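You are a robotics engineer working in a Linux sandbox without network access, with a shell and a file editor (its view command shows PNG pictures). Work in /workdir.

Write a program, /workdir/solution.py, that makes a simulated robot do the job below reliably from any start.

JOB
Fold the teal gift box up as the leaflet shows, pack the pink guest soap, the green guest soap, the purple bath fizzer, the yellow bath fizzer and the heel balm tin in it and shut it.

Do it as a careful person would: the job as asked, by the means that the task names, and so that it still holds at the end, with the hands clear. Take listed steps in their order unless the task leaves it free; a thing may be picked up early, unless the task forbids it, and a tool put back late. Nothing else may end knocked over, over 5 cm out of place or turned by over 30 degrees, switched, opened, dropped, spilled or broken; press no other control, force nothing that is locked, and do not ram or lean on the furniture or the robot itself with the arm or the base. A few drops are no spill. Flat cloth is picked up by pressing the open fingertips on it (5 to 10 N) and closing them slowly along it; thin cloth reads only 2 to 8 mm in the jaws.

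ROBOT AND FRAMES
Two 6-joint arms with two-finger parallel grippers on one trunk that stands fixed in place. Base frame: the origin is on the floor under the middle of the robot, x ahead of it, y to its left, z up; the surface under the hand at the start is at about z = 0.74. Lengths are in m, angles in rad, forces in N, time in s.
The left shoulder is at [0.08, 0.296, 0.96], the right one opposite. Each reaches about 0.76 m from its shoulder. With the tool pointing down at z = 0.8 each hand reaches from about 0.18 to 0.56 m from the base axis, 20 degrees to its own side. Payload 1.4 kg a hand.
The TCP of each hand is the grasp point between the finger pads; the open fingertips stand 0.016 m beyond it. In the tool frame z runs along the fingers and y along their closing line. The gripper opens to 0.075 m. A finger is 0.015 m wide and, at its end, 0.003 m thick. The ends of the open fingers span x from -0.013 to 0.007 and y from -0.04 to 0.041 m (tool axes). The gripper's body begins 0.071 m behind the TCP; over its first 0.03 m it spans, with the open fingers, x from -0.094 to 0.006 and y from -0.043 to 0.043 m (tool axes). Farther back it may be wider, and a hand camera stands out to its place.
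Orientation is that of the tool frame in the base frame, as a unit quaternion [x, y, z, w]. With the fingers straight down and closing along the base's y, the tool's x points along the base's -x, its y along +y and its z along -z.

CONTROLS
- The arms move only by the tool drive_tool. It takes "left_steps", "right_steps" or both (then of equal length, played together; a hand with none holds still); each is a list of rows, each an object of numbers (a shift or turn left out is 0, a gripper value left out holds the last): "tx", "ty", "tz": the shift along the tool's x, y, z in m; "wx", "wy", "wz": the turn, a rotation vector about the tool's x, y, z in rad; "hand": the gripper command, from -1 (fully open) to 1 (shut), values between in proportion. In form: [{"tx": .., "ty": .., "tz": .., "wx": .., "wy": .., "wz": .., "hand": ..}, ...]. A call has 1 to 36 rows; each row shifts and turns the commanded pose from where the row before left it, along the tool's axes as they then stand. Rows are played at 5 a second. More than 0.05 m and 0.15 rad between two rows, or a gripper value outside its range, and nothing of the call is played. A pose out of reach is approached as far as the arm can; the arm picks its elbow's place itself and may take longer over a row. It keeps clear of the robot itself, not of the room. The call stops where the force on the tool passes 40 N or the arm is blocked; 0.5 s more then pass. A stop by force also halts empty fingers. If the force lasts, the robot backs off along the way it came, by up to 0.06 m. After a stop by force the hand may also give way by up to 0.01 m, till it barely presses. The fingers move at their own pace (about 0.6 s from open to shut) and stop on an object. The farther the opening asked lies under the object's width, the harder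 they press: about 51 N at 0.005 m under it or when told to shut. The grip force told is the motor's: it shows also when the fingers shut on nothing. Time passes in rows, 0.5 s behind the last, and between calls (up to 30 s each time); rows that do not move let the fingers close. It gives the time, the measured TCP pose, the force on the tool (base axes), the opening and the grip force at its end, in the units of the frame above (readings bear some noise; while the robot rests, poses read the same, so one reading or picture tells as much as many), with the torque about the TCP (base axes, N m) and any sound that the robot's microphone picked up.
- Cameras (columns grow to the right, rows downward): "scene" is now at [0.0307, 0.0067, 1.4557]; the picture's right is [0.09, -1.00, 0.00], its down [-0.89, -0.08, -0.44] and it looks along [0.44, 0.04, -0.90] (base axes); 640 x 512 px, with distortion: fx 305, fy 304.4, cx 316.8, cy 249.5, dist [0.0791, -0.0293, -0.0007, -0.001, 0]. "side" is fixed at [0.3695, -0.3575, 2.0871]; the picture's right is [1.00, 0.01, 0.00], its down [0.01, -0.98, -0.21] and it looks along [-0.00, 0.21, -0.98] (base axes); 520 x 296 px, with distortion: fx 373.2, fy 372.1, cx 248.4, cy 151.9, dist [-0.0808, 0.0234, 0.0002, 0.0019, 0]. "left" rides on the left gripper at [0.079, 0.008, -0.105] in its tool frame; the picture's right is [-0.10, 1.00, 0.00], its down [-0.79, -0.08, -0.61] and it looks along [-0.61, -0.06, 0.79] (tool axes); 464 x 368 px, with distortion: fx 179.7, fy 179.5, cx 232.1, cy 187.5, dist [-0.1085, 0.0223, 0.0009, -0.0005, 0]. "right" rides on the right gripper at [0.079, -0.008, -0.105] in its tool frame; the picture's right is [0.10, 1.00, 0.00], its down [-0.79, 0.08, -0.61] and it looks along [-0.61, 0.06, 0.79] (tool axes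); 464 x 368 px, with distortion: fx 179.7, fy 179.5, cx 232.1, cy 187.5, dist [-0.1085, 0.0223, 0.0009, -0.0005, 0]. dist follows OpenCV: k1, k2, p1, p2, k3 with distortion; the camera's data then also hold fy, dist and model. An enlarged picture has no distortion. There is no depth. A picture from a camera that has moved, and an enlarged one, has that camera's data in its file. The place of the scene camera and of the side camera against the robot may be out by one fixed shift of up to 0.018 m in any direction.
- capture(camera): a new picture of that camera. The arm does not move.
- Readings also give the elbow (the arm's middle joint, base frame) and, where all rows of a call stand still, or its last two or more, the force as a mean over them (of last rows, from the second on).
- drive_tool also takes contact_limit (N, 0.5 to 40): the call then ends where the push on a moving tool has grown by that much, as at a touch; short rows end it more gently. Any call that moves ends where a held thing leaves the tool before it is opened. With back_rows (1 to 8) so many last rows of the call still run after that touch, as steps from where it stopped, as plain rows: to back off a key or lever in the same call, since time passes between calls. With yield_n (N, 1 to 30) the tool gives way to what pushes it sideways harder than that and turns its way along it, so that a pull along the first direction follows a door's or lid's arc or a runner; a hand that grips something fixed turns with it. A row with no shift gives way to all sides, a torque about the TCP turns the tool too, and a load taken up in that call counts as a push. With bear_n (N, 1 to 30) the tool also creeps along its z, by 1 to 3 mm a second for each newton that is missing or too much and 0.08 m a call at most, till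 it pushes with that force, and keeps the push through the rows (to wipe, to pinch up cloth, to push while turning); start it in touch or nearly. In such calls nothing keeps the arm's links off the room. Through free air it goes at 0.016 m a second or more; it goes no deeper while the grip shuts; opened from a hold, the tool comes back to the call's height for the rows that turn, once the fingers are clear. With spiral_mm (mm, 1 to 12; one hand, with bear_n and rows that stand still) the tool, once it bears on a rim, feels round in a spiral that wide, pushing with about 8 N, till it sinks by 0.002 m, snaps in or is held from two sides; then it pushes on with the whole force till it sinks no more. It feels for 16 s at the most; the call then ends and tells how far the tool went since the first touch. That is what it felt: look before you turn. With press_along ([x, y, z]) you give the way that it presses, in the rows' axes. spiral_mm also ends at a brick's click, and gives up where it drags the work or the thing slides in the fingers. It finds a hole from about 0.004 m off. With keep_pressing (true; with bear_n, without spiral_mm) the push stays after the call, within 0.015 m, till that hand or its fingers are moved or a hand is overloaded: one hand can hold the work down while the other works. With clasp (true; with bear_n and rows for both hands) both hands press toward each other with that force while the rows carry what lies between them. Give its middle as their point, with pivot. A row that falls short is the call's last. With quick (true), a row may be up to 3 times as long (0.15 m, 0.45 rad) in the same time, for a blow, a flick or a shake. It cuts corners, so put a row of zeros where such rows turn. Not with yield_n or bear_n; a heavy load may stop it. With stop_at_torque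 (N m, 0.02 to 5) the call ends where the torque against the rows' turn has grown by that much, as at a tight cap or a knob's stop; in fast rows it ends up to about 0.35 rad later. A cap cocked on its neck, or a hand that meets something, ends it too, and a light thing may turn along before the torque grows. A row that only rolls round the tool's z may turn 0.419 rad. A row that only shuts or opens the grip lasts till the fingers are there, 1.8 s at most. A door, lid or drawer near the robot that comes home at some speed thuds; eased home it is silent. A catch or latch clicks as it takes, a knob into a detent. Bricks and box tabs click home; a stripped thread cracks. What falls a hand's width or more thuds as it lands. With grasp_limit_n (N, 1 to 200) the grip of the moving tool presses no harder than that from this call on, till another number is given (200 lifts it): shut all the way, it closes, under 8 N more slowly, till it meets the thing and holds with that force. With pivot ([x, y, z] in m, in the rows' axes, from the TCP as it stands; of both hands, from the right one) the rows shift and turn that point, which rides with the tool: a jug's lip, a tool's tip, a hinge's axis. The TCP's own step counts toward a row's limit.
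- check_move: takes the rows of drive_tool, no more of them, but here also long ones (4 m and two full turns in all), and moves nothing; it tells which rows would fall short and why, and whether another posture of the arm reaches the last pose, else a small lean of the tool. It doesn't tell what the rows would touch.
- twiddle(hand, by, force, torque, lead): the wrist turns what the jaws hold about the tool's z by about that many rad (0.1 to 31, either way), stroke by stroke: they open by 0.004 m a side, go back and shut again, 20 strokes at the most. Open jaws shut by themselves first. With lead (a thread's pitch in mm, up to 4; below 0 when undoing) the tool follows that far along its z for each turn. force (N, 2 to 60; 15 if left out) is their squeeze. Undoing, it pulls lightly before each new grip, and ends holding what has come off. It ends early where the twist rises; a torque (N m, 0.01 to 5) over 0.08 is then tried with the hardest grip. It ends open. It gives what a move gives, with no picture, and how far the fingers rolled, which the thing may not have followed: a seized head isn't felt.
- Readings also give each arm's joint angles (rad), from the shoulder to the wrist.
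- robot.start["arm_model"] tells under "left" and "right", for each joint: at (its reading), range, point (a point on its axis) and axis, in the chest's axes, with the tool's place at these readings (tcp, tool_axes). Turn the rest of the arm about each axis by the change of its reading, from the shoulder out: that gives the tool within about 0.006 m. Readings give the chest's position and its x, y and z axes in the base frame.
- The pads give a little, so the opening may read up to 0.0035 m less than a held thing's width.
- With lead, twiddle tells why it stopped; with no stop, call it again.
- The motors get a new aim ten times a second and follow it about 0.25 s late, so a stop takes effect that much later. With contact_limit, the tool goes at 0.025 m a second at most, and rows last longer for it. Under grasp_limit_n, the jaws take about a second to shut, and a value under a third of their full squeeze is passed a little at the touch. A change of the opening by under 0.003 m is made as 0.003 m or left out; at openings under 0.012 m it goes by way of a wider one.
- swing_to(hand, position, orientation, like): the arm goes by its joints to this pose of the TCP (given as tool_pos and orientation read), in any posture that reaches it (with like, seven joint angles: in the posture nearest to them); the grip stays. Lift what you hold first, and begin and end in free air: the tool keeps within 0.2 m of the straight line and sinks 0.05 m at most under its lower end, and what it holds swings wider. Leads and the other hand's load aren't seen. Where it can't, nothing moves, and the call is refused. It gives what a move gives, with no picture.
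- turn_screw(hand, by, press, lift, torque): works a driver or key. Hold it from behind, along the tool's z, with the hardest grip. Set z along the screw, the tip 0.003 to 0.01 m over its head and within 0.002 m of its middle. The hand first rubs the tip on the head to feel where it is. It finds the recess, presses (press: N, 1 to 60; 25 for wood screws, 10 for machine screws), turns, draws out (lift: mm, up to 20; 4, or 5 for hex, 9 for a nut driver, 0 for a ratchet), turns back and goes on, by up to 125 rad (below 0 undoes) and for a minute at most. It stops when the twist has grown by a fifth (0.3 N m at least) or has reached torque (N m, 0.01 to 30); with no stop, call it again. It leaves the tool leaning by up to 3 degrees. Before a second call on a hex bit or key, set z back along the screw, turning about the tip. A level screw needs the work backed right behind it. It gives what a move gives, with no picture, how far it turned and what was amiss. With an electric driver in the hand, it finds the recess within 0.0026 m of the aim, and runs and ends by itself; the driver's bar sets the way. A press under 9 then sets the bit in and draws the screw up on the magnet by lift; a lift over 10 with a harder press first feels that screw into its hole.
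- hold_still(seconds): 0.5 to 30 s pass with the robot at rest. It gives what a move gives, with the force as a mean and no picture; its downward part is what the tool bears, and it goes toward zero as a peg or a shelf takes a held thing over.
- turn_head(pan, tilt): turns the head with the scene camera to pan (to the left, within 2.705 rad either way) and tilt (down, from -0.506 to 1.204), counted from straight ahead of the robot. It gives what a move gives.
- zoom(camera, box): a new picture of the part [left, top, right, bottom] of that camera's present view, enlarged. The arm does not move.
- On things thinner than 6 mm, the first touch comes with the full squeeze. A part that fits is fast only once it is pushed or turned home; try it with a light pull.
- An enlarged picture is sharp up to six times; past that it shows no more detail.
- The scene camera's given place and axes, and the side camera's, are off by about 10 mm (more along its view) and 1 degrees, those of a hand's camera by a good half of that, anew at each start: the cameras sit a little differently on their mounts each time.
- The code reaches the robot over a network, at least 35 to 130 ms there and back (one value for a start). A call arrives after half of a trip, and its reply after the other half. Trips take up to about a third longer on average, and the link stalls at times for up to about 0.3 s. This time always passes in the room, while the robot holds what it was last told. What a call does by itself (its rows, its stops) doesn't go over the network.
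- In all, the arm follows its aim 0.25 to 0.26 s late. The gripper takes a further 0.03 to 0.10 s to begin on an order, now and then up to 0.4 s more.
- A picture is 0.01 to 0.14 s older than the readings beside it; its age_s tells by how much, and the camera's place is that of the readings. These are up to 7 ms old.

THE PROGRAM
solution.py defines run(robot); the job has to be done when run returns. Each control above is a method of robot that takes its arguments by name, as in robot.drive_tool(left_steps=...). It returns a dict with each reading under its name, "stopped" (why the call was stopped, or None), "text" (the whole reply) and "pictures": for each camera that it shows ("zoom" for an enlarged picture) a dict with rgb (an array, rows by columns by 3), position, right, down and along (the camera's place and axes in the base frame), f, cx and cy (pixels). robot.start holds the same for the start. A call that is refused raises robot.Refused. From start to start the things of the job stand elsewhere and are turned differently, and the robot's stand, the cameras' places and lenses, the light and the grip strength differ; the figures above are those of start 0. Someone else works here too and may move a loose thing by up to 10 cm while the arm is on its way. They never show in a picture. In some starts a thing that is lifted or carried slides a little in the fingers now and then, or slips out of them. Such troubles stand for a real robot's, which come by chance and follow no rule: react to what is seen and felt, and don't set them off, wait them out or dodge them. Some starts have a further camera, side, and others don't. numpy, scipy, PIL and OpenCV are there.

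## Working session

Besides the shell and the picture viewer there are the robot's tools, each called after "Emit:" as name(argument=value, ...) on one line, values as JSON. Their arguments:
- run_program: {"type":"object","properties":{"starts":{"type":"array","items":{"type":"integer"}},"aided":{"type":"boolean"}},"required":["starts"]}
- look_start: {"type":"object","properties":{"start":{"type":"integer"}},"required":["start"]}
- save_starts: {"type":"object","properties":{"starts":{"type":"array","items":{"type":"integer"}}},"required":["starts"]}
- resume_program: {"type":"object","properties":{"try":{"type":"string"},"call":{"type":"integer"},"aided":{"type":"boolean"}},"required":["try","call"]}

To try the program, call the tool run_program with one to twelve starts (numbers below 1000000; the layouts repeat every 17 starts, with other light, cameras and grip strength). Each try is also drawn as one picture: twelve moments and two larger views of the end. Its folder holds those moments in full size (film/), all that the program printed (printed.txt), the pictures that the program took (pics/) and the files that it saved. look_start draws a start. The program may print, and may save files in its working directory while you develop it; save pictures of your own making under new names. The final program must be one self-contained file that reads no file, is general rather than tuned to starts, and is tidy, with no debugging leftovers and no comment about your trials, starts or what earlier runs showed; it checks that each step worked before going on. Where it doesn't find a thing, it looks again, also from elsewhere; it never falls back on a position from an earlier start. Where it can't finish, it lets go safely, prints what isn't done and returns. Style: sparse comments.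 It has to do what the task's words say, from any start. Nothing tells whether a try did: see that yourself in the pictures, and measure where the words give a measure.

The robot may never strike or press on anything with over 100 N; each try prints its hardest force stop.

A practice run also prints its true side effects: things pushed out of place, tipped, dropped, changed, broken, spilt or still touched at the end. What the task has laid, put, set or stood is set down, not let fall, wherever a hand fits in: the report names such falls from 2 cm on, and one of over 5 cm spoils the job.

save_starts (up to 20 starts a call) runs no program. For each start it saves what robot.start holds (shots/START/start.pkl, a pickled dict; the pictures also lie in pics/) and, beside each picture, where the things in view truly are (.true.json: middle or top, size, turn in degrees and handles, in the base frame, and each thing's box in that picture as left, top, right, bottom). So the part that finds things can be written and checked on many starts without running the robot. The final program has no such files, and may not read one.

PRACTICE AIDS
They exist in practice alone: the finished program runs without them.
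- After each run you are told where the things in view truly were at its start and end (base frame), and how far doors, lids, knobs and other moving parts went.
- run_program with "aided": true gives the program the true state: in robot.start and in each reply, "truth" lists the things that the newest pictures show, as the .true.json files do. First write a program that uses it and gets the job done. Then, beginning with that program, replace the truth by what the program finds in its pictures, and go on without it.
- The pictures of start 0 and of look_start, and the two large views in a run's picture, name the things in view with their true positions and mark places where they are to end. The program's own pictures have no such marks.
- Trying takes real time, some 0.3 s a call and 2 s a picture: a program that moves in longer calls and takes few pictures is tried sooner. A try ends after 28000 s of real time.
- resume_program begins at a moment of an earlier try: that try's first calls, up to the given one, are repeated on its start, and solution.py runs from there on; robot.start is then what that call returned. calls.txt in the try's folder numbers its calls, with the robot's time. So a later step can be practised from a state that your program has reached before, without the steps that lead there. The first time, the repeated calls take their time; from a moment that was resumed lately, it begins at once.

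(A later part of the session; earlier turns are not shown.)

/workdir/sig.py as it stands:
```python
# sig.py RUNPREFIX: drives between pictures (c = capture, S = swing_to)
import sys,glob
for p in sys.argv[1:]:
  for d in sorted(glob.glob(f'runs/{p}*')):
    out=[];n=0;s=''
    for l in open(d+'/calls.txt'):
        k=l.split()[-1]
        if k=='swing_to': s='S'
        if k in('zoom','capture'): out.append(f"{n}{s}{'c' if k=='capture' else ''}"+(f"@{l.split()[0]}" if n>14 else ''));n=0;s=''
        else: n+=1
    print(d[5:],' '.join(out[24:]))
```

Emit:
run_program(starts=[1070,1072,1074,1079,1081,1084,1093,1094,1097,1100])

```text
start 1070: the program ran to its end; ended at 1126 s after 576 calls; force stops 0; side effects: none; picture: runs/129_start1070/film.png
truly, at the start (base frame, m): teal gift box middle [0.395, -0.282, 0.741], turned 162.0 degrees; pink guest soap middle [0.309, 0.174, 0.753], turned -89.0 degrees; teal gift box inside top [0.395, -0.284, 0.743], turned 162.0 degrees; green guest soap middle [0.388, 0.089, 0.753], turned -89.0 degrees; purple bath fizzer middle [0.306, 0.093, 0.753], turned -92.0 degrees; yellow bath fizzer middle [0.391, 0.171, 0.753], turned -92.0 degrees; heel balm tin middle [0.469, 0.128, 0.753], turned -92.0 degrees; teal gift box right front ear middle [0.316, -0.144, 0.741], turned to -0.0 degrees (shut 90.0, open 0.0); teal gift box right side middle [0.284, -0.247, 0.741], turned to 0.0 degrees (shut 90.0, open 0.0); teal gift box front wall middle [0.428, -0.18, 0.741], turned to -0.0 degrees (shut 90.0, open 0.0); teal gift box wall top middle [0.437, -0.152, 0.741], turned to -0.0 degrees (shut 90.0, open 0.0); teal gift box inner wall middle [0.445, -0.125, 0.741], turned to -0.0 degrees (shut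 90.0, open 0.0); teal gift box right back ear middle [0.251, -0.348, 0.741], turned to 0.0 degrees (shut 90.0, open 0.0); teal gift box back wall middle [0.363, -0.384, 0.741], turned to -0.0 degrees (shut 90.0, open 0.0); teal gift box left front ear middle [0.539, -0.215, 0.741], turned to -0.0 degrees (shut 90.0, open 0.0); teal gift box left side middle [0.507, -0.318, 0.741], turned to 0.0 degrees (shut 90.0, open 0.0)
truly, at the end (base frame, m): teal gift box middle [0.398, -0.092, 0.741], turned -180.0 degrees; pink guest soap middle [0.362, -0.066, 0.752], turned -89.0 degrees; teal gift box inside top [0.398, -0.094, 0.743], turned -180.0 degrees; green guest soap middle [0.432, -0.065, 0.752], turned -90.0 degrees; purple bath fizzer middle [0.395, -0.127, 0.752], turned -92.0 degrees; yellow bath fizzer middle [0.347, -0.12, 0.752], turned -92.0 degrees; heel balm tin middle [0.445, -0.118, 0.752], turned -88.0 degrees; soap tray middle [0.388, 0.131, 0.745], turned -92.0 degrees; yellow t-shirt middle [0.659, 0.349, 0.782], its own corners (two of the hem, then the upper outer ends) [[0.659, 0.423, 0.745], [0.673, 0.35, 0.745], [0.566, 0.296, 0.745], [0.744, 0.399, 0.745]], the middle of its top edge [0.65, 0.27, 0.751], 19% lying open; teal gift box right front ear middle [0.335, -0.013, 0.767], turned to 89.6 degrees (shut 90.0, open 0.0); teal gift box wall top middle [0.398, -0.013, 0.792], turned to 91.4 degrees (shut 90.0, open 0.0); small washing basket middle [0.66, 0.35, 0.782], turned 180.0 degrees; teal gift box front wall middle [0.398, -0.01, 0.767], turned to 89.4 degrees (shut 90.0, open 0.0); teal gift box inner wall middle [0.398, -0.017, 0.767], turned to 87.8 degrees (shut 90.0, open 0.0); teal gift box lid flap middle [0.398, -0.022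, 0.765], turned to 85.0 degrees (shut 90.0, open 0.0); teal gift box left front ear middle [0.46, -0.013, 0.767], turned to 89.6 degrees (shut 90.0, open 0.0)
truly, parts that move: teal gift box right front ear turns from 90 (shut) to 0 (open) degrees: -0 at the start, -6.2 to 150.8 on the way, 89.6 at the end; teal gift box right side turns from 90 (shut) to 0 (open) degrees: 0 at the start, 0 to 138.8 on the way, 89.7 at the end; teal gift box front wall turns from 90 (shut) to 0 (open) degrees: -0 at the start, -0.1 to 90.5 on the way, 89.4 at the end; teal gift box wall top turns from 90 (shut) to 0 (open) degrees: -0 at the start, -0.6 to 94 on the way, 91.4 at the end; teal gift box inner wall turns from 90 (shut) to 0 (open) degrees: -0 at the start, -0 to 107.3 on the way, 87.8 at the end; teal gift box right back ear turns from 90 (shut) to 0 (open) degrees: 0 at the start, -6.3 to 148.7 on the way, 89.5 at the end; teal gift box back wall turns from 90 (shut) to 0 (open) degrees: -0 at the start, -0.4 to 90.5 on the way, 87.7 at the end; teal gift box left front ear turns from 90 (shut) to 0 (open) degrees: -0 at the start, -21.7 to 149.2 on the way, 89.6 at the end
The box is folded, packed and shut.

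start 1072: the program ran to its end; ended at 1094 s after 550 calls; force stops 0; side effects: none; picture: runs/129_start1072/film.png
truly, at the start (base frame, m): teal gift box middle [0.427, -0.32, 0.741], turned 178.0 degrees; pink guest soap middle [0.6, -0.019, 0.753], turned 95.0 degrees; teal gift box inside top [0.427, -0.322, 0.743], turned 178.0 degrees; green guest soap middle [0.516, 0.061, 0.753], turned 95.0 degrees; purple bath fizzer middle [0.598, 0.063, 0.753], turned 92.0 degrees; yellow bath fizzer middle [0.518, -0.021, 0.753], turned 92.0 degrees; heel balm tin middle [0.437, 0.017, 0.753], turned 92.0 degrees; teal gift box right side middle [0.31, -0.315, 0.741], turned to 0.0 degrees (shut 90.0, open 0.0); teal gift box front wall middle [0.432, -0.213, 0.741], turned to -0.0 degrees (shut 90.0, open 0.0); teal gift box right front ear middle [0.315, -0.208, 0.741], turned to -0.0 degrees (shut 90.0, open 0.0); teal gift box wall top middle [0.433, -0.184, 0.741], turned to -0.0 degrees (shut 90.0, open 0.0); teal gift box inner wall middle [0.434, -0.156, 0.741], turned to -0.0 degrees (shut 90.0, open 0.0); teal gift box back wall middle [0.423, -0.427, 0.741], turned to -0.0 degrees (shut 90.0, open 0.0); teal gift box right back ear middle [0.306, -0.422, 0.741], turned to 0.0 degrees (shut 90.0, open 0.0); teal gift box left side middle [0.544, -0.325, 0.741], turned to 0.0 degrees (shut 90.0, open 0.0); teal gift box left front ear middle [0.548, -0.218, 0.741], turned to -0.0 degrees (shut 90.0, open 0.0)
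truly, at the end (base frame, m): teal gift box middle [0.402, -0.167, 0.741], turned -178.0 degrees; pink guest soap middle [0.362, -0.133, 0.752], turned 89.0 degrees; teal gift box inside top [0.402, -0.169, 0.743], turned -178.0 degrees; green guest soap middle [0.436, -0.128, 0.752], turned 95.0 degrees; purple bath fizzer middle [0.403, -0.209, 0.752], turned 93.0 degrees; yellow bath fizzer middle [0.347, -0.197, 0.752], turned 88.0 degrees; heel balm tin middle [0.455, -0.194, 0.752], turned 95.0 degrees; teal gift box right back ear middle [0.342, -0.248, 0.767], turned to 89.5 degrees (shut 90.0, open 0.0); teal gift box back wall middle [0.405, -0.25, 0.767], turned to 87.7 degrees (shut 90.0, open 0.0); teal gift box left back ear middle [0.468, -0.243, 0.767], turned to 89.5 degrees (shut 90.0, open 0.0); soap tray middle [0.517, 0.023, 0.745], turned 92.0 degrees; yellow t-shirt middle [0.709, 0.262, 0.782], its own corners (two of the hem, then the upper outer ends) [[0.713, 0.335, 0.745], [0.723, 0.262, 0.745], [0.612, 0.215, 0.745], [0.797, 0.305, 0.745]], the middle of its top edge [0.694, 0.183, 0.751], 18% lying open; teal gift box right lid wing middle [0.319, -0.175, 0.77], turned to 102.0 degrees (shut 90.0, open 0.0)
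truly, parts that move: teal gift box right side turns from 90 (shut) to 0 (open) degrees: 0 at the start, 0 to 142.3 on the way, 89.7 at the end; teal gift box front wall turns from 90 (shut) to 0 (open) degrees: -0 at the start, -0.1 to 91 on the way, 89.4 at the end; teal gift box right front ear turns from 90 (shut) to 0 (open) degrees: -0 at the start, -12.9 to 148.2 on the way, 89.6 at the end; teal gift box wall top turns from 90 (shut) to 0 (open) degrees: -0 at the start, -0.3 to 97 on the way, 90.4 at the end; teal gift box inner wall turns from 90 (shut) to 0 (open) degrees: -0 at the start, -0 to 107.1 on the way, 88.8 at the end; teal gift box back wall turns from 90 (shut) to 0 (open) degrees: -0 at the start, -0.5 to 90.5 on the way, 87.7 at the end; teal gift box right back ear turns from 90 (shut) to 0 (open) degrees: 0 at the start, -13.1 to 149.9 on the way, 89.5 at the end; teal gift box left side turns from 90 (shut) to 0 (open) degrees: 0 at the start, 0 to 143.3 on the way, 90.7 at the end
The box is folded, packed and shut.

start 1074: the program ran to its end; ended at 1187 s after 612 calls; force stops 1, the hardest at 40 N; side effects: none; picture: runs/129_start1074/film.png
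truly, at the start (base frame, m): teal gift box middle [0.299, -0.21, 0.741], turned 177.0 degrees; pink guest soap middle [0.466, 0.097, 0.753], turned 99.0 degrees; teal gift box inside top [0.299, -0.212, 0.743], turned 177.0 degrees; green guest soap middle [0.376, 0.17, 0.753], turned 99.0 degrees; purple bath fizzer middle [0.458, 0.179, 0.753], turned 96.0 degrees; yellow bath fizzer middle [0.385, 0.089, 0.753], turned 96.0 degrees; heel balm tin middle [0.301, 0.12, 0.753], turned 96.0 degrees; teal gift box front wall middle [0.305, -0.103, 0.741], turned to -0.0 degrees (shut 90.0, open 0.0); teal gift box wall top middle [0.307, -0.074, 0.741], turned to -0.0 degrees (shut 90.0, open 0.0); teal gift box inner wall middle [0.309, -0.046, 0.741], turned to -0.0 degrees (shut 90.0, open 0.0); soap tray middle [0.383, 0.129, 0.745], turned 96.0 degrees; teal gift box left front ear middle [0.422, -0.11, 0.741], turned to -0.0 degrees (shut 90.0, open 0.0); teal gift box right front ear middle [0.189, -0.096, 0.741], turned to -0.0 degrees (shut 90.0, open 0.0); teal gift box left side middle [0.416, -0.217, 0.741], turned to 0.0 degrees (shut 90.0, open 0.0); teal gift box right side middle [0.182, -0.203, 0.741], turned to 0.0 degrees (shut 90.0, open 0.0); teal gift box back wall middle [0.293, -0.317, 0.741], turned to -0.0 degrees (shut 90.0, open 0.0)
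truly, at the end (base frame, m): teal gift box middle [0.399, -0.079, 0.741], turned -179.0 degrees; pink guest soap middle [0.358, -0.05, 0.752], turned 92.0 degrees; teal gift box inside top [0.399, -0.081, 0.743], turned -179.0 degrees; green guest soap middle [0.435, -0.048, 0.752], turned 92.0 degrees; purple bath fizzer middle [0.399, -0.114, 0.752], turned 97.0 degrees; yellow bath fizzer middle [0.35, -0.106, 0.752], turned 97.0 degrees; heel balm tin middle [0.452, -0.105, 0.752], turned 113.0 degrees; soap tray middle [0.383, 0.129, 0.745], turned 96.0 degrees; yellow t-shirt middle [0.609, 0.349, 0.782], its own corners (two of the hem, then the upper outer ends) [[0.609, 0.423, 0.745], [0.623, 0.35, 0.745], [0.516, 0.296, 0.745], [0.694, 0.399, 0.745]], the middle of its top edge [0.6, 0.27, 0.751], 19% lying open; small washing basket middle [0.61, 0.35, 0.782], turned 180.0 degrees; teal gift box wall top middle [0.398, -0.001, 0.792], turned to 91.3 degrees (shut 90.0, open 0.0); teal gift box front wall middle [0.398, 0.003, 0.767], turned to 89.4 degrees (shut 90.0, open 0.0); teal gift box inner wall middle [0.398, -0.004, 0.767], turned to 87.9 degrees (shut 90.0, open 0.0); teal gift box lid flap middle [0.398, -0.009, 0.765], turned to 85.1 degrees (shut 90.0, open 0.0); teal gift box right back ear middle [0.338, -0.159, 0.767], turned to 89.5 degrees (shut 90.0, open 0.0); teal gift box left front ear middle [0.46, 0.001, 0.767], turned to 89.6 degrees (shut 90.0, open 0.0)
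truly, parts that move: teal gift box front wall turns from 90 (shut) to 0 (open) degrees: -0 at the start, -0.3 to 90.7 on the way, 89.4 at the end; teal gift box wall top turns from 90 (shut) to 0 (open) degrees: -0 at the start, -1.3 to 96.1 on the way, 91.3 at the end; teal gift box inner wall turns from 90 (shut) to 0 (open) degrees: -0 at the start, -0 to 108.7 on the way, 87.9 at the end; teal gift box left front ear turns from 90 (shut) to 0 (open) degrees: -0 at the start, -19 to 150.2 on the way, 89.6 at the end; teal gift box right front ear turns from 90 (shut) to 0 (open) degrees: -0 at the start, -12.6 to 150 on the way, 89.6 at the end; teal gift box left side turns from 90 (shut) to 0 (open) degrees: 0 at the start, 0 to 145 on the way, 90.6 at the end; teal gift box right side turns from 90 (shut) to 0 (open) degrees: 0 at the start, 0 to 142.4 on the way, 89.7 at the end; teal gift box back wall turns from 90 (shut) to 0 (open) degrees: -0 at the start, -0.3 to 90.5 on the way, 87.8 at the end
The box is folded, packed and shut.

start 1079: the program ran to its end; ended at 1134 s after 548 calls; force stops 0; side effects: none; picture: runs/129_start1079/film.png
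truly, at the start (base frame, m): teal gift box middle [0.42, -0.257, 0.741], turned 175.0 degrees; pink guest soap middle [0.36, 0.07, 0.753], turned -87.0 degrees; teal gift box inside top [0.42, -0.259, 0.743], turned 175.0 degrees; green guest soap middle [0.442, -0.012, 0.753], turned -87.0 degrees; purple bath fizzer middle [0.36, -0.012, 0.753], turned -90.0 degrees; yellow bath fizzer middle [0.442, 0.07, 0.753], turned -90.0 degrees; heel balm tin middle [0.522, 0.03, 0.753], turned -90.0 degrees; soap tray middle [0.44, 0.03, 0.745], turned -90.0 degrees; teal gift box right front ear middle [0.314, -0.139, 0.741], turned to -0.0 degrees (shut 90.0, open 0.0); teal gift box right side middle [0.304, -0.246, 0.741], turned to 0.0 degrees (shut 90.0, open 0.0); teal gift box front wall middle [0.43, -0.15, 0.741], turned to -0.0 degrees (shut 90.0, open 0.0); teal gift box wall top middle [0.433, -0.121, 0.741], turned to -0.0 degrees (shut 90.0, open 0.0); teal gift box inner wall middle [0.435, -0.093, 0.741], turned to -0.0 degrees (shut 90.0, open 0.0); teal gift box right back ear middle [0.294, -0.353, 0.741], turned to 0.0 degrees (shut 90.0, open 0.0); teal gift box back wall middle [0.411, -0.364, 0.741], turned to -0.0 degrees (shut 90.0, open 0.0); teal gift box left front ear middle [0.547, -0.16, 0.741], turned to -0.0 degrees (shut 90.0, open 0.0)
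truly, at the end (base frame, m): teal gift box middle [0.4, -0.152, 0.741], turned -179.0 degrees; pink guest soap middle [0.363, -0.121, 0.752], turned -91.0 degrees; teal gift box inside top [0.4, -0.154, 0.743], turned -179.0 degrees; green guest soap middle [0.433, -0.118, 0.752], turned -86.0 degrees; purple bath fizzer middle [0.4, -0.194, 0.752], turned -87.0 degrees; yellow bath fizzer middle [0.348, -0.182, 0.752], turned -92.0 degrees; heel balm tin middle [0.452, -0.178, 0.752], turned -84.0 degrees; teal gift box right back ear middle [0.338, -0.232, 0.767], turned to 89.5 degrees (shut 90.0, open 0.0); teal gift box back wall middle [0.401, -0.235, 0.767], turned to 87.7 degrees (shut 90.0, open 0.0); soap tray middle [0.44, 0.035, 0.745], turned -90.0 degrees; teal gift box left back ear middle [0.464, -0.229, 0.767], turned to 89.5 degrees (shut 90.0, open 0.0); yellow t-shirt middle [0.709, 0.249, 0.782], its own corners (two of the hem, then the upper outer ends) [[0.709, 0.323, 0.745], [0.723, 0.25, 0.745], [0.616, 0.196, 0.745], [0.794, 0.299, 0.745]], the middle of its top edge [0.7, 0.17, 0.751], 19% lying open
truly, parts that move: teal gift box right front ear turns from 90 (shut) to 0 (open) degrees: -0 at the start, -14.4 to 150.2 on the way, 89.6 at the end; teal gift box right side turns from 90 (shut) to 0 (open) degrees: 0 at the start, 0 to 143.2 on the way, 89.6 at the end; teal gift box front wall turns from 90 (shut) to 0 (open) degrees: -0 at the start, -0.1 to 90.6 on the way, 89.5 at the end; teal gift box wall top turns from 90 (shut) to 0 (open) degrees: -0 at the start, -0.3 to 96.7 on the way, 91.5 at the end; teal gift box inner wall turns from 90 (shut) to 0 (open) degrees: -0 at the start, -0 to 107.8 on the way, 87.7 at the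 end; teal gift box right back ear turns from 90 (shut) to 0 (open) degrees: 0 at the start, -14.6 to 147.6 on the way, 89.5 at the end; teal gift box back wall turns from 90 (shut) to 0 (open) degrees: -0 at the start, -0.2 to 90.5 on the way, 87.7 at the end; teal gift box left front ear turns from 90 (shut) to 0 (open) degrees: -0 at the start, -24.4 to 149.6 on the way, 89.6 at the end
The box is folded, packed and shut.

start 1081: the program ran to its end; ended at 1220 s after 607 calls; force stops 0; side effects: none; picture: runs/129_start1081/film.png
truly, at the start (base frame, m): teal gift box middle [0.466, -0.238, 0.741], turned -172.0 degrees; pink guest soap middle [0.393, 0.106, 0.753], turned -85.0 degrees; teal gift box inside top [0.466, -0.239, 0.743], turned -172.0 degrees; green guest soap middle [0.479, 0.027, 0.753], turned -85.0 degrees; purple bath fizzer middle [0.397, 0.024, 0.753], turned -88.0 degrees; yellow bath fizzer middle [0.475, 0.109, 0.753], turned -88.0 degrees; heel balm tin middle [0.557, 0.072, 0.753], turned -88.0 degrees; teal gift box right front ear middle [0.335, -0.148, 0.741], turned to -0.0 degrees (shut 90.0, open 0.0); teal gift box right side middle [0.35, -0.254, 0.741], turned to 0.0 degrees (shut 90.0, open 0.0); teal gift box wall top middle [0.447, -0.103, 0.741], turned to -0.0 degrees (shut 90.0, open 0.0); teal gift box front wall middle [0.451, -0.131, 0.741], turned to -0.0 degrees (shut 90.0, open 0.0); teal gift box inner wall middle [0.443, -0.075, 0.741], turned to -0.0 degrees (shut 90.0, open 0.0); teal gift box right back ear middle [0.365, -0.36, 0.741], turned to 0.0 degrees (shut 90.0, open 0.0); teal gift box left front ear middle [0.567, -0.115, 0.741], turned to -0.0 degrees (shut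 90.0, open 0.0); soap tray middle [0.475, 0.069, 0.745], turned -88.0 degrees; teal gift box back wall middle [0.481, -0.344, 0.741], turned to -0.0 degrees (shut 90.0, open 0.0)
truly, at the end (base frame, m): teal gift box middle [0.394, -0.118, 0.741], turned -177.0 degrees; pink guest soap middle [0.354, -0.093, 0.752], turned -87.0 degrees; teal gift box inside top [0.394, -0.12, 0.743], turned -177.0 degrees; green guest soap middle [0.427, -0.088, 0.752], turned -87.0 degrees; purple bath fizzer middle [0.393, -0.152, 0.752], turned -86.0 degrees; yellow bath fizzer middle [0.345, -0.145, 0.752], turned -86.0 degrees; heel balm tin middle [0.444, -0.143, 0.752], turned -86.0 degrees; soap tray middle [0.475, 0.071, 0.745], turned -88.0 degrees; teal gift box wall top middle [0.391, -0.04, 0.792], turned to 91.5 degrees (shut 90.0, open 0.0); teal gift box right back ear middle [0.335, -0.2, 0.767], turned to 89.5 degrees (shut 90.0, open 0.0); teal gift box right front ear middle [0.328, -0.043, 0.767], turned to 89.6 degrees (shut 90.0, open 0.0); teal gift box front wall middle [0.39, -0.036, 0.767], turned to 89.4 degrees (shut 90.0, open 0.0); teal gift box back wall middle [0.398, -0.201, 0.767], turned to 87.7 degrees (shut 90.0, open 0.0); yellow t-shirt middle [0.709, 0.3, 0.782], its own corners (two of the hem, then the upper outer ends) [[0.709, 0.373, 0.745], [0.723, 0.3, 0.745], [0.616, 0.246, 0.745], [0.794, 0.349, 0.745]], the middle of its top edge [0.7, 0.22, 0.751], 19% lying open; teal gift box inner wall middle [0.391, -0.044, 0.767], turned to 87.7 degrees (shut 90.0, open 0.0); teal gift box lid flap middle [0.391, -0.048, 0.765], turned to 85.0 degrees (shut 90.0, open 0.0)
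truly, parts that move: teal gift box right front ear turns from 90 (shut) to 0 (open) degrees: -0 at the start, -12 to 149.8 on the way, 89.6 at the end; teal gift box right side turns from 90 (shut) to 0 (open) degrees: 0 at the start, 0 to 142 on the way, 89.7 at the end; teal gift box wall top turns from 90 (shut) to 0 (open) degrees: -0 at the start, -0.3 to 97.2 on the way, 91.5 at the end; teal gift box front wall turns from 90 (shut) to 0 (open) degrees: -0 at the start, -0.1 to 90.8 on the way, 89.4 at the end; teal gift box inner wall turns from 90 (shut) to 0 (open) degrees: -0 at the start, -0 to 107.1 on the way, 87.7 at the end; teal gift box right back ear turns from 90 (shut) to 0 (open) degrees: 0 at the start, -12.2 to 148.6 on the way, 89.5 at the end; teal gift box left front ear turns from 90 (shut) to 0 (open) degrees: -0 at the start, -15.3 to 149.6 on the way, 89.6 at the end; teal gift box back wall turns from 90 (shut) to 0 (open) degrees: -0 at the start, -0.4 to 90.5 on the way, 87.7 at the end
The box is folded, packed and shut.

start 1084: the program ran to its end; ended at 1133 s after 582 calls; force stops 2, the hardest at 63 N; side effects: none; picture: runs/129_start1084/film.png
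truly, at the start (base frame, m): teal gift box middle [0.317, -0.194, 0.741], turned -158.0 degrees; pink guest soap middle [0.26, 0.17, 0.753], turned -87.0 degrees; teal gift box inside top [0.318, -0.195, 0.743], turned -158.0 degrees; green guest soap middle [0.342, 0.088, 0.753], turned -87.0 degrees; purple bath fizzer middle [0.26, 0.088, 0.753], turned -90.0 degrees; yellow bath fizzer middle [0.342, 0.17, 0.753], turned -90.0 degrees; heel balm tin middle [0.422, 0.13, 0.753], turned -90.0 degrees; teal gift box wall top middle [0.265, -0.068, 0.741], turned to -0.0 degrees (shut 90.0, open 0.0); teal gift box front wall middle [0.276, -0.095, 0.741], turned to -0.0 degrees (shut 90.0, open 0.0); teal gift box inner wall middle [0.255, -0.042, 0.741], turned to -0.0 degrees (shut 90.0, open 0.0); teal gift box right front ear middle [0.168, -0.139, 0.741], turned to -0.0 degrees (shut 90.0, open 0.0); teal gift box left front ear middle [0.385, -0.05, 0.741], turned to -0.0 degrees (shut 90.0, open 0.0); soap tray middle [0.34, 0.13, 0.745], turned -90.0 degrees; teal gift box right side middle [0.209, -0.238, 0.741], turned to 0.0 degrees (shut 90.0, open 0.0); teal gift box left side middle [0.426, -0.149, 0.741], turned to 0.0 degrees (shut 90.0, open 0.0); teal gift box back wall middle [0.358, -0.293, 0.741], turned to -0.0 degrees (shut 90.0, open 0.0)
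truly, at the end (base frame, m): teal gift box middle [0.4, -0.077, 0.741], turned 180.0 degrees; pink guest soap middle [0.366, -0.049, 0.752], turned -90.0 degrees; teal gift box inside top [0.4, -0.079, 0.743], turned 180.0 degrees; green guest soap middle [0.436, -0.049, 0.752], turned -90.0 degrees; purple bath fizzer middle [0.399, -0.113, 0.752], turned -60.0 degrees; yellow bath fizzer middle [0.348, -0.103, 0.752], turned -89.0 degrees; heel balm tin middle [0.447, -0.102, 0.752], turned -90.0 degrees; soap tray middle [0.34, 0.13, 0.745], turned -90.0 degrees; yellow t-shirt middle [0.609, 0.35, 0.782], its own corners (two of the hem, then the upper outer ends) [[0.609, 0.423, 0.745], [0.623, 0.35, 0.745], [0.516, 0.296, 0.745], [0.694, 0.399, 0.745]], the middle of its top edge [0.6, 0.27, 0.751], 19% lying open; small washing basket middle [0.61, 0.35, 0.782], turned -180.0 degrees; teal gift box right front ear middle [0.338, 0.002, 0.767], turned to 89.6 degrees (shut 90.0, open 0.0); teal gift box wall top middle [0.401, 0.002, 0.792], turned to 91.7 degrees (shut 90.0, open 0.0); teal gift box front wall middle [0.401, 0.005, 0.767], turned to 89.4 degrees (shut 90.0, open 0.0); teal gift box inner wall middle [0.401, -0.002, 0.767], turned to 87.5 degrees (shut 90.0, open 0.0); teal gift box lid flap middle [0.401, -0.006, 0.765], turned to 85.8 degrees (shut 90.0, open 0.0); teal gift box left front ear middle [0.463, 0.001, 0.767], turned to 89.6 degrees (shut 90.0, open 0.0)
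truly, parts that move: teal gift box wall top turns from 90 (shut) to 0 (open) degrees: -0 at the start, -1.3 to 96.1 on the way, 91.7 at the end; teal gift box front wall turns from 90 (shut) to 0 (open) degrees: -0 at the start, -0.1 to 91.1 on the way, 89.4 at the end; teal gift box inner wall turns from 90 (shut) to 0 (open) degrees: -0 at the start, -0 to 108 on the way, 87.5 at the end; teal gift box right front ear turns from 90 (shut) to 0 (open) degrees: -0 at the start, -15 to 149.3 on the way, 89.6 at the end; teal gift box left front ear turns from 90 (shut) to 0 (open) degrees: -0 at the start, -8.9 to 148.7 on the way, 89.6 at the end; teal gift box right side turns from 90 (shut) to 0 (open) degrees: 0 at the start, 0 to 143.4 on the way, 89.6 at the end; teal gift box left side turns from 90 (shut) to 0 (open) degrees: 0 at the start, 0 to 140.4 on the way, 89.8 at the end; teal gift box back wall turns from 90 (shut) to 0 (open) degrees: -0 at the start, -0.3 to 90.5 on the way, 88.4 at the end
The box is folded, packed and shut.

start 1093: the program ran to its end; ended at 1247 s after 609 calls; force stops 0; side effects: none; picture: runs/129_start1093/film.png
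truly, at the start (base frame, m): teal gift box middle [0.441, -0.243, 0.741], turned 174.0 degrees; pink guest soap middle [0.451, 0.084, 0.753], turned -82.0 degrees; teal gift box inside top [0.441, -0.245, 0.743], turned 174.0 degrees; green guest soap middle [0.54, 0.009, 0.753], turned -82.0 degrees; purple bath fizzer middle [0.458, 0.002, 0.753], turned -85.0 degrees; yellow bath fizzer middle [0.532, 0.091, 0.753], turned -85.0 degrees; heel balm tin middle [0.616, 0.059, 0.753], turned -85.0 degrees; teal gift box right front ear middle [0.336, -0.124, 0.741], turned to -0.0 degrees (shut 90.0, open 0.0); teal gift box right side middle [0.325, -0.231, 0.741], turned to 0.0 degrees (shut 90.0, open 0.0); teal gift box front wall middle [0.453, -0.136, 0.741], turned to -0.0 degrees (shut 90.0, open 0.0); teal gift box right back ear middle [0.314, -0.337, 0.741], turned to 0.0 degrees (shut 90.0, open 0.0); teal gift box wall top middle [0.455, -0.108, 0.741], turned to -0.0 degrees (shut 90.0, open 0.0); teal gift box inner wall middle [0.458, -0.079, 0.741], turned to -0.0 degrees (shut 90.0, open 0.0); teal gift box back wall middle [0.43, -0.35, 0.741], turned to -0.0 degrees (shut 90.0, open 0.0); teal gift box right lid wing middle [0.313, -0.443, 0.741], turned to 0.0 degrees (shut 90.0, open 0.0); teal gift box left front ear middle [0.569, -0.148, 0.741], turned to -0.0 degrees (shut 90.0, open 0.0)
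truly, at the end (base frame, m): teal gift box middle [0.399, -0.141, 0.741], turned 179.0 degrees; pink guest soap middle [0.361, -0.107, 0.752], turned -92.0 degrees; teal gift box inside top [0.399, -0.143, 0.743], turned 179.0 degrees; green guest soap middle [0.432, -0.107, 0.752], turned -88.0 degrees; purple bath fizzer middle [0.396, -0.181, 0.752], turned -85.0 degrees; yellow bath fizzer middle [0.345, -0.167, 0.752], turned -87.0 degrees; heel balm tin middle [0.447, -0.166, 0.752], turned -112.0 degrees; teal gift box back wall middle [0.398, -0.224, 0.767], turned to 87.7 degrees (shut 90.0, open 0.0); teal gift box left back ear middle [0.461, -0.22, 0.767], turned to 89.5 degrees (shut 90.0, open 0.0); soap tray middle [0.53, 0.056, 0.745], turned -85.0 degrees
truly, parts that move: teal gift box right front ear turns from 90 (shut) to 0 (open) degrees: -0 at the start, -6.3 to 149.6 on the way, 89.6 at the end; teal gift box right side turns from 90 (shut) to 0 (open) degrees: 0 at the start, 0 to 138.9 on the way, 89.7 at the end; teal gift box front wall turns from 90 (shut) to 0 (open) degrees: -0 at the start, -0.1 to 91.2 on the way, 89.5 at the end; teal gift box right back ear turns from 90 (shut) to 0 (open) degrees: 0 at the start, -6.5 to 147.7 on the way, 89.5 at the end; teal gift box wall top turns from 90 (shut) to 0 (open) degrees: -0 at the start, -0.3 to 97.2 on the way, 92.2 at the end; teal gift box inner wall turns from 90 (shut) to 0 (open) degrees: -0 at the start, -0 to 106.8 on the way, 87 at the end; teal gift box back wall turns from 90 (shut) to 0 (open) degrees: -0 at the start, -0.2 to 90.5 on the way, 87.7 at the end; teal gift box right lid wing turns from 90 (shut) to 0 (open) degrees: 0 at the start, 0 to 172 on the way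, 101.5 at the end
The box is folded, packed and shut.

start 1094: the program ran to its end; ended at 1166 s after 580 calls; force stops 0; side effects: none; picture: runs/129_start1094/film.png
truly, at the start (base frame, m): teal gift box middle [0.485, -0.113, 0.741], turned -159.0 degrees; pink guest soap middle [0.41, 0.22, 0.753], turned -87.0 degrees; teal gift box inside top [0.486, -0.114, 0.743], turned -159.0 degrees; green guest soap middle [0.492, 0.138, 0.753], turned -87.0 degrees; purple bath fizzer middle [0.41, 0.138, 0.753], turned -90.0 degrees; yellow bath fizzer middle [0.492, 0.22, 0.753], turned -90.0 degrees; heel balm tin middle [0.572, 0.18, 0.753], turned -90.0 degrees; teal gift box right front ear middle [0.337, -0.055, 0.741], turned to -0.0 degrees (shut 90.0, open 0.0); teal gift box right side middle [0.376, -0.155, 0.741], turned to 0.0 degrees (shut 90.0, open 0.0); soap tray middle [0.49, 0.18, 0.745], turned -90.0 degrees; teal gift box wall top middle [0.436, 0.014, 0.741], turned to -0.0 degrees (shut 90.0, open 0.0); teal gift box inner wall middle [0.425, 0.04, 0.741], turned to -0.0 degrees (shut 90.0, open 0.0); teal gift box front wall middle [0.446, -0.013, 0.741], turned to -0.0 degrees (shut 90.0, open 0.0); teal gift box right back ear middle [0.415, -0.255, 0.741], turned to 0.0 degrees (shut 90.0, open 0.0); teal gift box left front ear middle [0.555, 0.03, 0.741], turned to -0.0 degrees (shut 90.0, open 0.0); teal gift box back wall middle [0.524, -0.213, 0.741], turned to -0.0 degrees (shut 90.0, open 0.0)
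truly, at the end (base frame, m): teal gift box middle [0.399, -0.08, 0.741], turned -179.0 degrees; pink guest soap middle [0.364, -0.055, 0.752], turned -89.0 degrees; teal gift box inside top [0.399, -0.081, 0.743], turned -179.0 degrees; green guest soap middle [0.435, -0.053, 0.752], turned -89.0 degrees; purple bath fizzer middle [0.398, -0.114, 0.752], turned -89.0 degrees; yellow bath fizzer middle [0.35, -0.108, 0.752], turned -87.0 degrees; heel balm tin middle [0.451, -0.105, 0.752], turned -89.0 degrees; soap tray middle [0.491, 0.182, 0.745], turned -89.0 degrees; teal gift box wall top middle [0.398, -0.001, 0.792], turned to 92.5 degrees (shut 90.0, open 0.0); teal gift box right front ear middle [0.336, -0.002, 0.767], turned to 89.6 degrees (shut 90.0, open 0.0); teal gift box front wall middle [0.398, 0.002, 0.767], turned to 89.5 degrees (shut 90.0, open 0.0); teal gift box inner wall middle [0.398, -0.005, 0.767], turned to 86.7 degrees (shut 90.0, open 0.0); teal gift box lid flap middle [0.398, -0.01, 0.765], turned to 85.0 degrees (shut 90.0, open 0.0); teal gift box left front ear middle [0.46, 0.0, 0.767], turned to 89.6 degrees (shut 90.0, open 0.0); teal gift box right side middle [0.308, -0.081, 0.767], turned to 89.7 degrees (shut 90.0, open 0.0)
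truly, parts that move: teal gift box right front ear turns from 90 (shut) to 0 (open) degrees: -0 at the start, -9.9 to 150.1 on the way, 89.6 at the end; teal gift box right side turns from 90 (shut) to 0 (open) degrees: 0 at the start, 0 to 141.2 on the way, 89.7 at the end; teal gift box wall top turns from 90 (shut) to 0 (open) degrees: -0 at the start, -0.4 to 96.8 on the way, 92.5 at the end; teal gift box inner wall turns from 90 (shut) to 0 (open) degrees: -0 at the start, -0 to 108.4 on the way, 86.7 at the end; teal gift box front wall turns from 90 (shut) to 0 (open) degrees: -0 at the start, -0.1 to 91.3 on the way, 89.5 at the end; teal gift box right back ear turns from 90 (shut) to 0 (open) degrees: 0 at the start, -10.1 to 147.8 on the way, 89.5 at the end; teal gift box left front ear turns from 90 (shut) to 0 (open) degrees: -0 at the start, -11.2 to 150.5 on the way, 89.6 at the end; teal gift box back wall turns from 90 (shut) to 0 (open) degrees: -0 at the start, -0.2 to 90.5 on the way, 87.7 at the end
The box is folded, packed and shut.

start 1097: the program ran to its end; ended at 1168 s after 586 calls; force stops 1, the hardest at 40 N; side effects: none; picture: runs/129_start1097/film.png
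truly, at the start (base frame, m): teal gift box middle [0.463, -0.099, 0.741], turned -150.0 degrees; pink guest soap middle [0.41, 0.27, 0.753], turned -87.0 degrees; teal gift box inside top [0.464, -0.1, 0.743], turned -150.0 degrees; green guest soap middle [0.492, 0.188, 0.753], turned -87.0 degrees; purple bath fizzer middle [0.41, 0.188, 0.753], turned -90.0 degrees; yellow bath fizzer middle [0.492, 0.27, 0.753], turned -90.0 degrees; heel balm tin middle [0.572, 0.23, 0.753], turned -90.0 degrees; teal gift box right front ear middle [0.308, -0.064, 0.741], turned to -0.0 degrees (shut 90.0, open 0.0); teal gift box inner wall middle [0.381, 0.044, 0.741], turned to -0.0 degrees (shut 90.0, open 0.0); teal gift box wall top middle [0.395, 0.019, 0.741], turned to -0.0 degrees (shut 90.0, open 0.0); teal gift box front wall middle [0.409, -0.006, 0.741], turned to -0.0 degrees (shut 90.0, open 0.0); teal gift box right side middle [0.361, -0.157, 0.741], turned to 0.0 degrees (shut 90.0, open 0.0); soap tray middle [0.49, 0.23, 0.745], turned -90.0 degrees; teal gift box left front ear middle [0.511, 0.053, 0.741], turned to -0.0 degrees (shut 90.0, open 0.0); teal gift box right back ear middle [0.415, -0.25, 0.741], turned to 0.0 degrees (shut 90.0, open 0.0); teal gift box left side middle [0.564, -0.04, 0.741], turned to 0.0 degrees (shut 90.0, open 0.0)
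truly, at the end (base frame, m): teal gift box middle [0.407, -0.078, 0.741], turned -179.0 degrees; pink guest soap middle [0.369, -0.052, 0.752], turned -88.0 degrees; teal gift box inside top [0.407, -0.08, 0.743], turned -179.0 degrees; green guest soap middle [0.438, -0.05, 0.752], turned -88.0 degrees; purple bath fizzer middle [0.404, -0.112, 0.752], turned -88.0 degrees; yellow bath fizzer middle [0.356, -0.105, 0.752], turned -87.0 degrees; heel balm tin middle [0.455, -0.101, 0.752], turned -89.0 degrees; soap tray middle [0.491, 0.226, 0.745], turned -89.0 degrees; teal gift box wall top middle [0.405, 0.0, 0.792], turned to 91.8 degrees (shut 90.0, open 0.0); teal gift box right front ear middle [0.343, -0.001, 0.767], turned to 89.6 degrees (shut 90.0, open 0.0); teal gift box front wall middle [0.405, 0.003, 0.767], turned to 89.4 degrees (shut 90.0, open 0.0); teal gift box inner wall middle [0.406, -0.004, 0.767], turned to 87.4 degrees (shut 90.0, open 0.0); teal gift box lid flap middle [0.406, -0.008, 0.765], turned to 85.0 degrees (shut 90.0, open 0.0); teal gift box left front ear middle [0.468, 0.001, 0.767], turned to 89.6 degrees (shut 90.0, open 0.0)
truly, parts that move: teal gift box right front ear turns from 90 (shut) to 0 (open) degrees: -0 at the start, -0.2 to 149.6 on the way, 89.6 at the end; teal gift box inner wall turns from 90 (shut) to 0 (open) degrees: -0 at the start, -0 to 107.8 on the way, 87.4 at the end; teal gift box wall top turns from 90 (shut) to 0 (open) degrees: -0 at the start, -0.4 to 97.1 on the way, 91.8 at the end; teal gift box front wall turns from 90 (shut) to 0 (open) degrees: -0 at the start, -0.2 to 90.9 on the way, 89.4 at the end; teal gift box right side turns from 90 (shut) to 0 (open) degrees: 0 at the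 start, 0 to 134.3 on the way, 89.7 at the end; teal gift box left front ear turns from 90 (shut) to 0 (open) degrees: -0 at the start, -16.4 to 150.1 on the way, 89.6 at the end; teal gift box right back ear turns from 90 (shut) to 0 (open) degrees: 0 at the start, -0.1 to 148.8 on the way, 89.5 at the end; teal gift box left side turns from 90 (shut) to 0 (open) degrees: 0 at the start, 0 to 143.8 on the way, 90.4 at the end
The box is folded, packed and shut.

start 1100: the program ran to its end; ended at 1071 s after 549 calls; force stops 0; side effects: none; picture: runs/129_start1100/film.png
truly, at the start (base frame, m): teal gift box middle [0.471, -0.276, 0.741], turned 179.0 degrees; pink guest soap middle [0.41, 0.12, 0.753], turned -87.0 degrees; teal gift box inside top [0.471, -0.278, 0.743], turned 179.0 degrees; green guest soap middle [0.492, 0.038, 0.753], turned -87.0 degrees; purple bath fizzer middle [0.41, 0.038, 0.753], turned -90.0 degrees; yellow bath fizzer middle [0.492, 0.12, 0.753], turned -90.0 degrees; heel balm tin middle [0.572, 0.08, 0.753], turned -90.0 degrees; teal gift box right front ear middle [0.356, -0.167, 0.741], turned to -0.0 degrees (shut 90.0, open 0.0); teal gift box right side middle [0.354, -0.275, 0.741], turned to 0.0 degrees (shut 90.0, open 0.0); teal gift box front wall middle [0.473, -0.169, 0.741], turned to -0.0 degrees (shut 90.0, open 0.0); teal gift box wall top middle [0.473, -0.14, 0.741], turned to -0.0 degrees (shut 90.0, open 0.0); teal gift box inner wall middle [0.474, -0.112, 0.741], turned to -0.0 degrees (shut 90.0, open 0.0); teal gift box right back ear middle [0.352, -0.381, 0.741], turned to 0.0 degrees (shut 90.0, open 0.0); teal gift box back wall middle [0.469, -0.384, 0.741], turned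 to -0.0 degrees (shut 90.0, open 0.0); teal gift box left front ear middle [0.59, -0.171, 0.741], turned to -0.0 degrees (shut 90.0, open 0.0); teal gift box left side middle [0.588, -0.278, 0.741], turned to 0.0 degrees (shut 90.0, open 0.0)
truly, at the end (base frame, m): teal gift box middle [0.397, -0.079, 0.741], turned -180.0 degrees; pink guest soap middle [0.358, -0.051, 0.752], turned -90.0 degrees; teal gift box inside top [0.397, -0.081, 0.743], turned -180.0 degrees; green guest soap middle [0.429, -0.051, 0.752], turned -90.0 degrees; purple bath fizzer middle [0.396, -0.113, 0.752], turned -89.0 degrees; yellow bath fizzer middle [0.345, -0.103, 0.752], turned -89.0 degrees; heel balm tin middle [0.444, -0.103, 0.752], turned -89.0 degrees; soap tray middle [0.486, 0.097, 0.745], turned -90.0 degrees; teal gift box wall top middle [0.397, 0.0, 0.792], turned to 92.5 degrees (shut 90.0, open 0.0); teal gift box right front ear middle [0.334, -0.001, 0.767], turned to 89.6 degrees (shut 90.0, open 0.0); teal gift box front wall middle [0.397, 0.003, 0.767], turned to 89.4 degrees (shut 90.0, open 0.0); teal gift box inner wall middle [0.397, -0.004, 0.767], turned to 86.7 degrees (shut 90.0, open 0.0); teal gift box lid flap middle [0.397, -0.009, 0.765], turned to 85.0 degrees (shut 90.0, open 0.0); teal gift box left front ear middle [0.459, -0.001, 0.767], turned to 89.6 degrees (shut 90.0, open 0.0)
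truly, parts that move: teal gift box right front ear turns from 90 (shut) to 0 (open) degrees: -0 at the start, -3.3 to 150 on the way, 89.6 at the end; teal gift box right side turns from 90 (shut) to 0 (open) degrees: 0 at the start, 0 to 137 on the way, 89.7 at the end; teal gift box front wall turns from 90 (shut) to 0 (open) degrees: -0 at the start, -0.1 to 90.7 on the way, 89.4 at the end; teal gift box wall top turns from 90 (shut) to 0 (open) degrees: -0 at the start, -0.3 to 97.1 on the way, 92.5 at the end; teal gift box inner wall turns from 90 (shut) to 0 (open) degrees: -0 at the start, -0 to 108.1 on the way, 86.7 at the end; teal gift box right back ear turns from 90 (shut) to 0 (open) degrees: 0 at the start, -3.4 to 148.5 on the way, 89.5 at the end; teal gift box back wall turns from 90 (shut) to 0 (open) degrees: -0 at the start, -0.1 to 90.5 on the way, 87.7 at the end; teal gift box left front ear turns from 90 (shut) to 0 (open) degrees: -0 at the start, -24.4 to 150.1 on the way, 89.6 at the end
The box is folded, packed and shut.
```

```bash
cd /workdir; cmp solution.py sol_128.py && echo "solution.py = sol_128.py (final)"; python sig.py 129 | cut -c1-330; python - <<'E'
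import glob,cv2,numpy as np,re
def lab(f,t,s=(260,208)):
    im=cv2.resize(cv2.imread(f),s,interpolation=cv2.INTER_AREA); cv2.putText(im,t,(5,20),0,0.6,(0,0,255),2); return im
T=[]
for d in sorted(glob.glob('runs/129_*')):
    P=sorted(glob.glob(d+'/pics/*.png'),key=lambda f:int(re.match(r'\d+',f.split('/')[-1])[0]))
    idx=[i for i,f in enumerate(P) if 'left' in f.split('/')[-1] and i>40]
    T.append(np.vstack([lab(P[idx[-1]+1],d[-4:]+f' picks {len(idx)}'),lab(P[-1],d[-4:]+' end')]))
cv2.imwrite('/tmp/e.png',np.vstack([np.hstack(T[:5]),np.hstack(T[5:])]))
E
```

```text
solution.py = sol_128.py (final)
129_start1070 0 0 0c 1 7 1 6 1 9 1 4 1 6 1 7 1 5 1 8 1 8 1 5 1 9 1 7 1 6 1 6 1 5 1 6 1 6 1 5 1 5 9 1 31@281 0 1 7 1 7 1 9 1 5 1 7 1 6 1 7 1 9 1 16@382 1 7 1 7 1 8 1 5 2 3 7 1 6 3 1 3c 9 0 3c 8 0 3c 10 0 3c 10 0 4c 10 0 1 4 8 16@562 2 9 0
129_start1072 0 0 0c 6 1 5 1 5 1 8 1 4 1 6 1 6 1 9 1 7 1 6 1 5 1 6 1 4 1 6 1 6 1 5 9 1 32S@245 0 1 6 1 7 1 8 1 3 1 6 1 7 1 7 1 8 1 6 1 7 1 8 1 12 1 5 2 3S 7 1 6 3 1 3c 11 0 4c 9 0 3c 10 0 4c 11 0 4c 10 0 1 5 8 16@523 2 10 0 1 3 5
129_start1074 0 0 0c 1 7 1 7 1 8 1 10S 1 4 1 5 1 7 1 7 1 7 1 9 1 4 1 7 1 6 1 6 1 5 1 4 1 6 1 5 1 4 10S 1 30@279 0 1 7 1 7 1 7 1 9 1 14 1 4 1 7 1 7 1 7 1 9 1 16@407 1 7 1 7 1 1 8 1 5 2 2 7 1 6 3 1 4c 10 0 4c 11 0 3c 11 0 4c 11 0 4c 11 0 1 5 8 15@598 2 9 0
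129_start1079 0 0 0c 5 1 6 1 6 1 8 1 4 1 7 1 7 1 8 1 6 1 6 1 5 1 5 1 5 1 4 1 4 1 3 10 1 31@240 0 1 7 1 6 1 9 1 5 1 7 1 7 1 7 1 9 1 15@340 1 7 1 7 1 8 1 5 2 3 7 1 6 3 1 4c 10 0 3c 9 0 3c 9 0 3c 11 0 4c 8 0 1 4 8 15@520 2 10 0 1 3 6
129_start1081 0 0 0c 6 1 7 1 5 1 9 1 4 1 9 1 4 1 7 1 7 1 7 1 9 1 7 1 5 1 5 1 4 1 4 1 5 1 5 1 3 9 1 29@269 0 1 7 1 6 1 6 1 9 1 16@329 1 5 1 6 1 7 1 7 1 9 1 15@396 1 7 1 7 1 8 1 5 2 4 6 1 6 3 1 4c 10 0 4c 10 0 3c 10 0 3c 10 0 3c 10 0 1 4 8 15@579 2 10 0 1 4 5
129_start1084 0 0 0c 1 6 1 7 1 7 1 8S 1 0 7S 1 6 1 6 1 8 1 5 1 9 1 7 1 6 1 6 1 6 1 5 1 6 1 4 1 4 1 4 10S 1 26@275 0 1 6 1 7 1 1 7 1 9 1 16@338 1 5 1 7 1 7 1 7 1 9 1 7 1 7 1 7 1 5 2 3 7 1 6 3 1 3c 10 0 3c 9 0 2c 10 0 4c 10 0 3c 9 0 1 4 8 16@567 2 10 0
129_start1093 0 0 0c 6 1 5 1 6 1 6 1 9 1 4 1 8 1 4 1 7 1 6 1 9 1 6 1 6 1 4 1 5 1 4 1 4 1 4 1 5 1 5 10 1 31@276 0 1 7 1 1 6 1 9 1 4 1 6 1 5 1 5 1 8 1 16@372 1 7 1 5 1 8 1 5 2 4 6 1 4 3 1 4c 10S 0 4c 11 0 3c 11 0 3c 9 0 4c 10 0 3c 7 0 4Sc 8 0 1 4 8S 15@581 2 10 0 1 4 5
129_start1094 0 0 0c 1 6 1 6 1 6 1 6 1 8 1 5 1 9 1 4 1 6 1 6 1 9 1 8 1 6 1 6 1 5 1 5 1 5 1 5 1 4 1 3 9 1 32S@283 0 1 7 1 6 1 8 1 5 1 6 1 6 1 7 1 6 1 9 1 16@390 1 6 1 6 1 7 1 4 2 3S 7 1 6 3 1 3c 10 0 4c 10 0 3c 9 0 3c 9 0 4c 10 0 1 4 8 14 2 9 0
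129_start1097 0 0 0c 1 6 1 6 1 8 1 4 1 9 1 8 1 5 1 7 1 6 1 1 9 1 7 1 6 1 4 1 6 1 5 1 4 1 4 1 5 10 1 11 1 5S 28S@287 0 1 6 1 6 1 8 1 5 1 7 1 6 1 7 1 9 1 13 1 7 1 7 1 7 1 5 2 3 7 1 5 3 1 3c 9 0 3c 2 0 3c 9 0 4c 10 0 3c 11 0 4c 10 0 1 5 8 15@571 2 10 0
129_start1100 0 0 0c 5 1 6 1 6 1 8 1 4 1 8 1 4 1 7 1 6 1 9 1 8 1 6 1 6 1 4 1 4 1 5 1 4 1 4 1 4 1 3 9 1 28@270 0 1 6 1 6 1 9 1 4 1 5 1 5 1 5 1 8 1 12 1 7 1 5 1 6 1 5 2 3 5 1 6 3 1 4c 10 0 4c 9 0 4c 11 0 3c 10 0 3c 8 0 1 5 6 16@534 2 10 0
```

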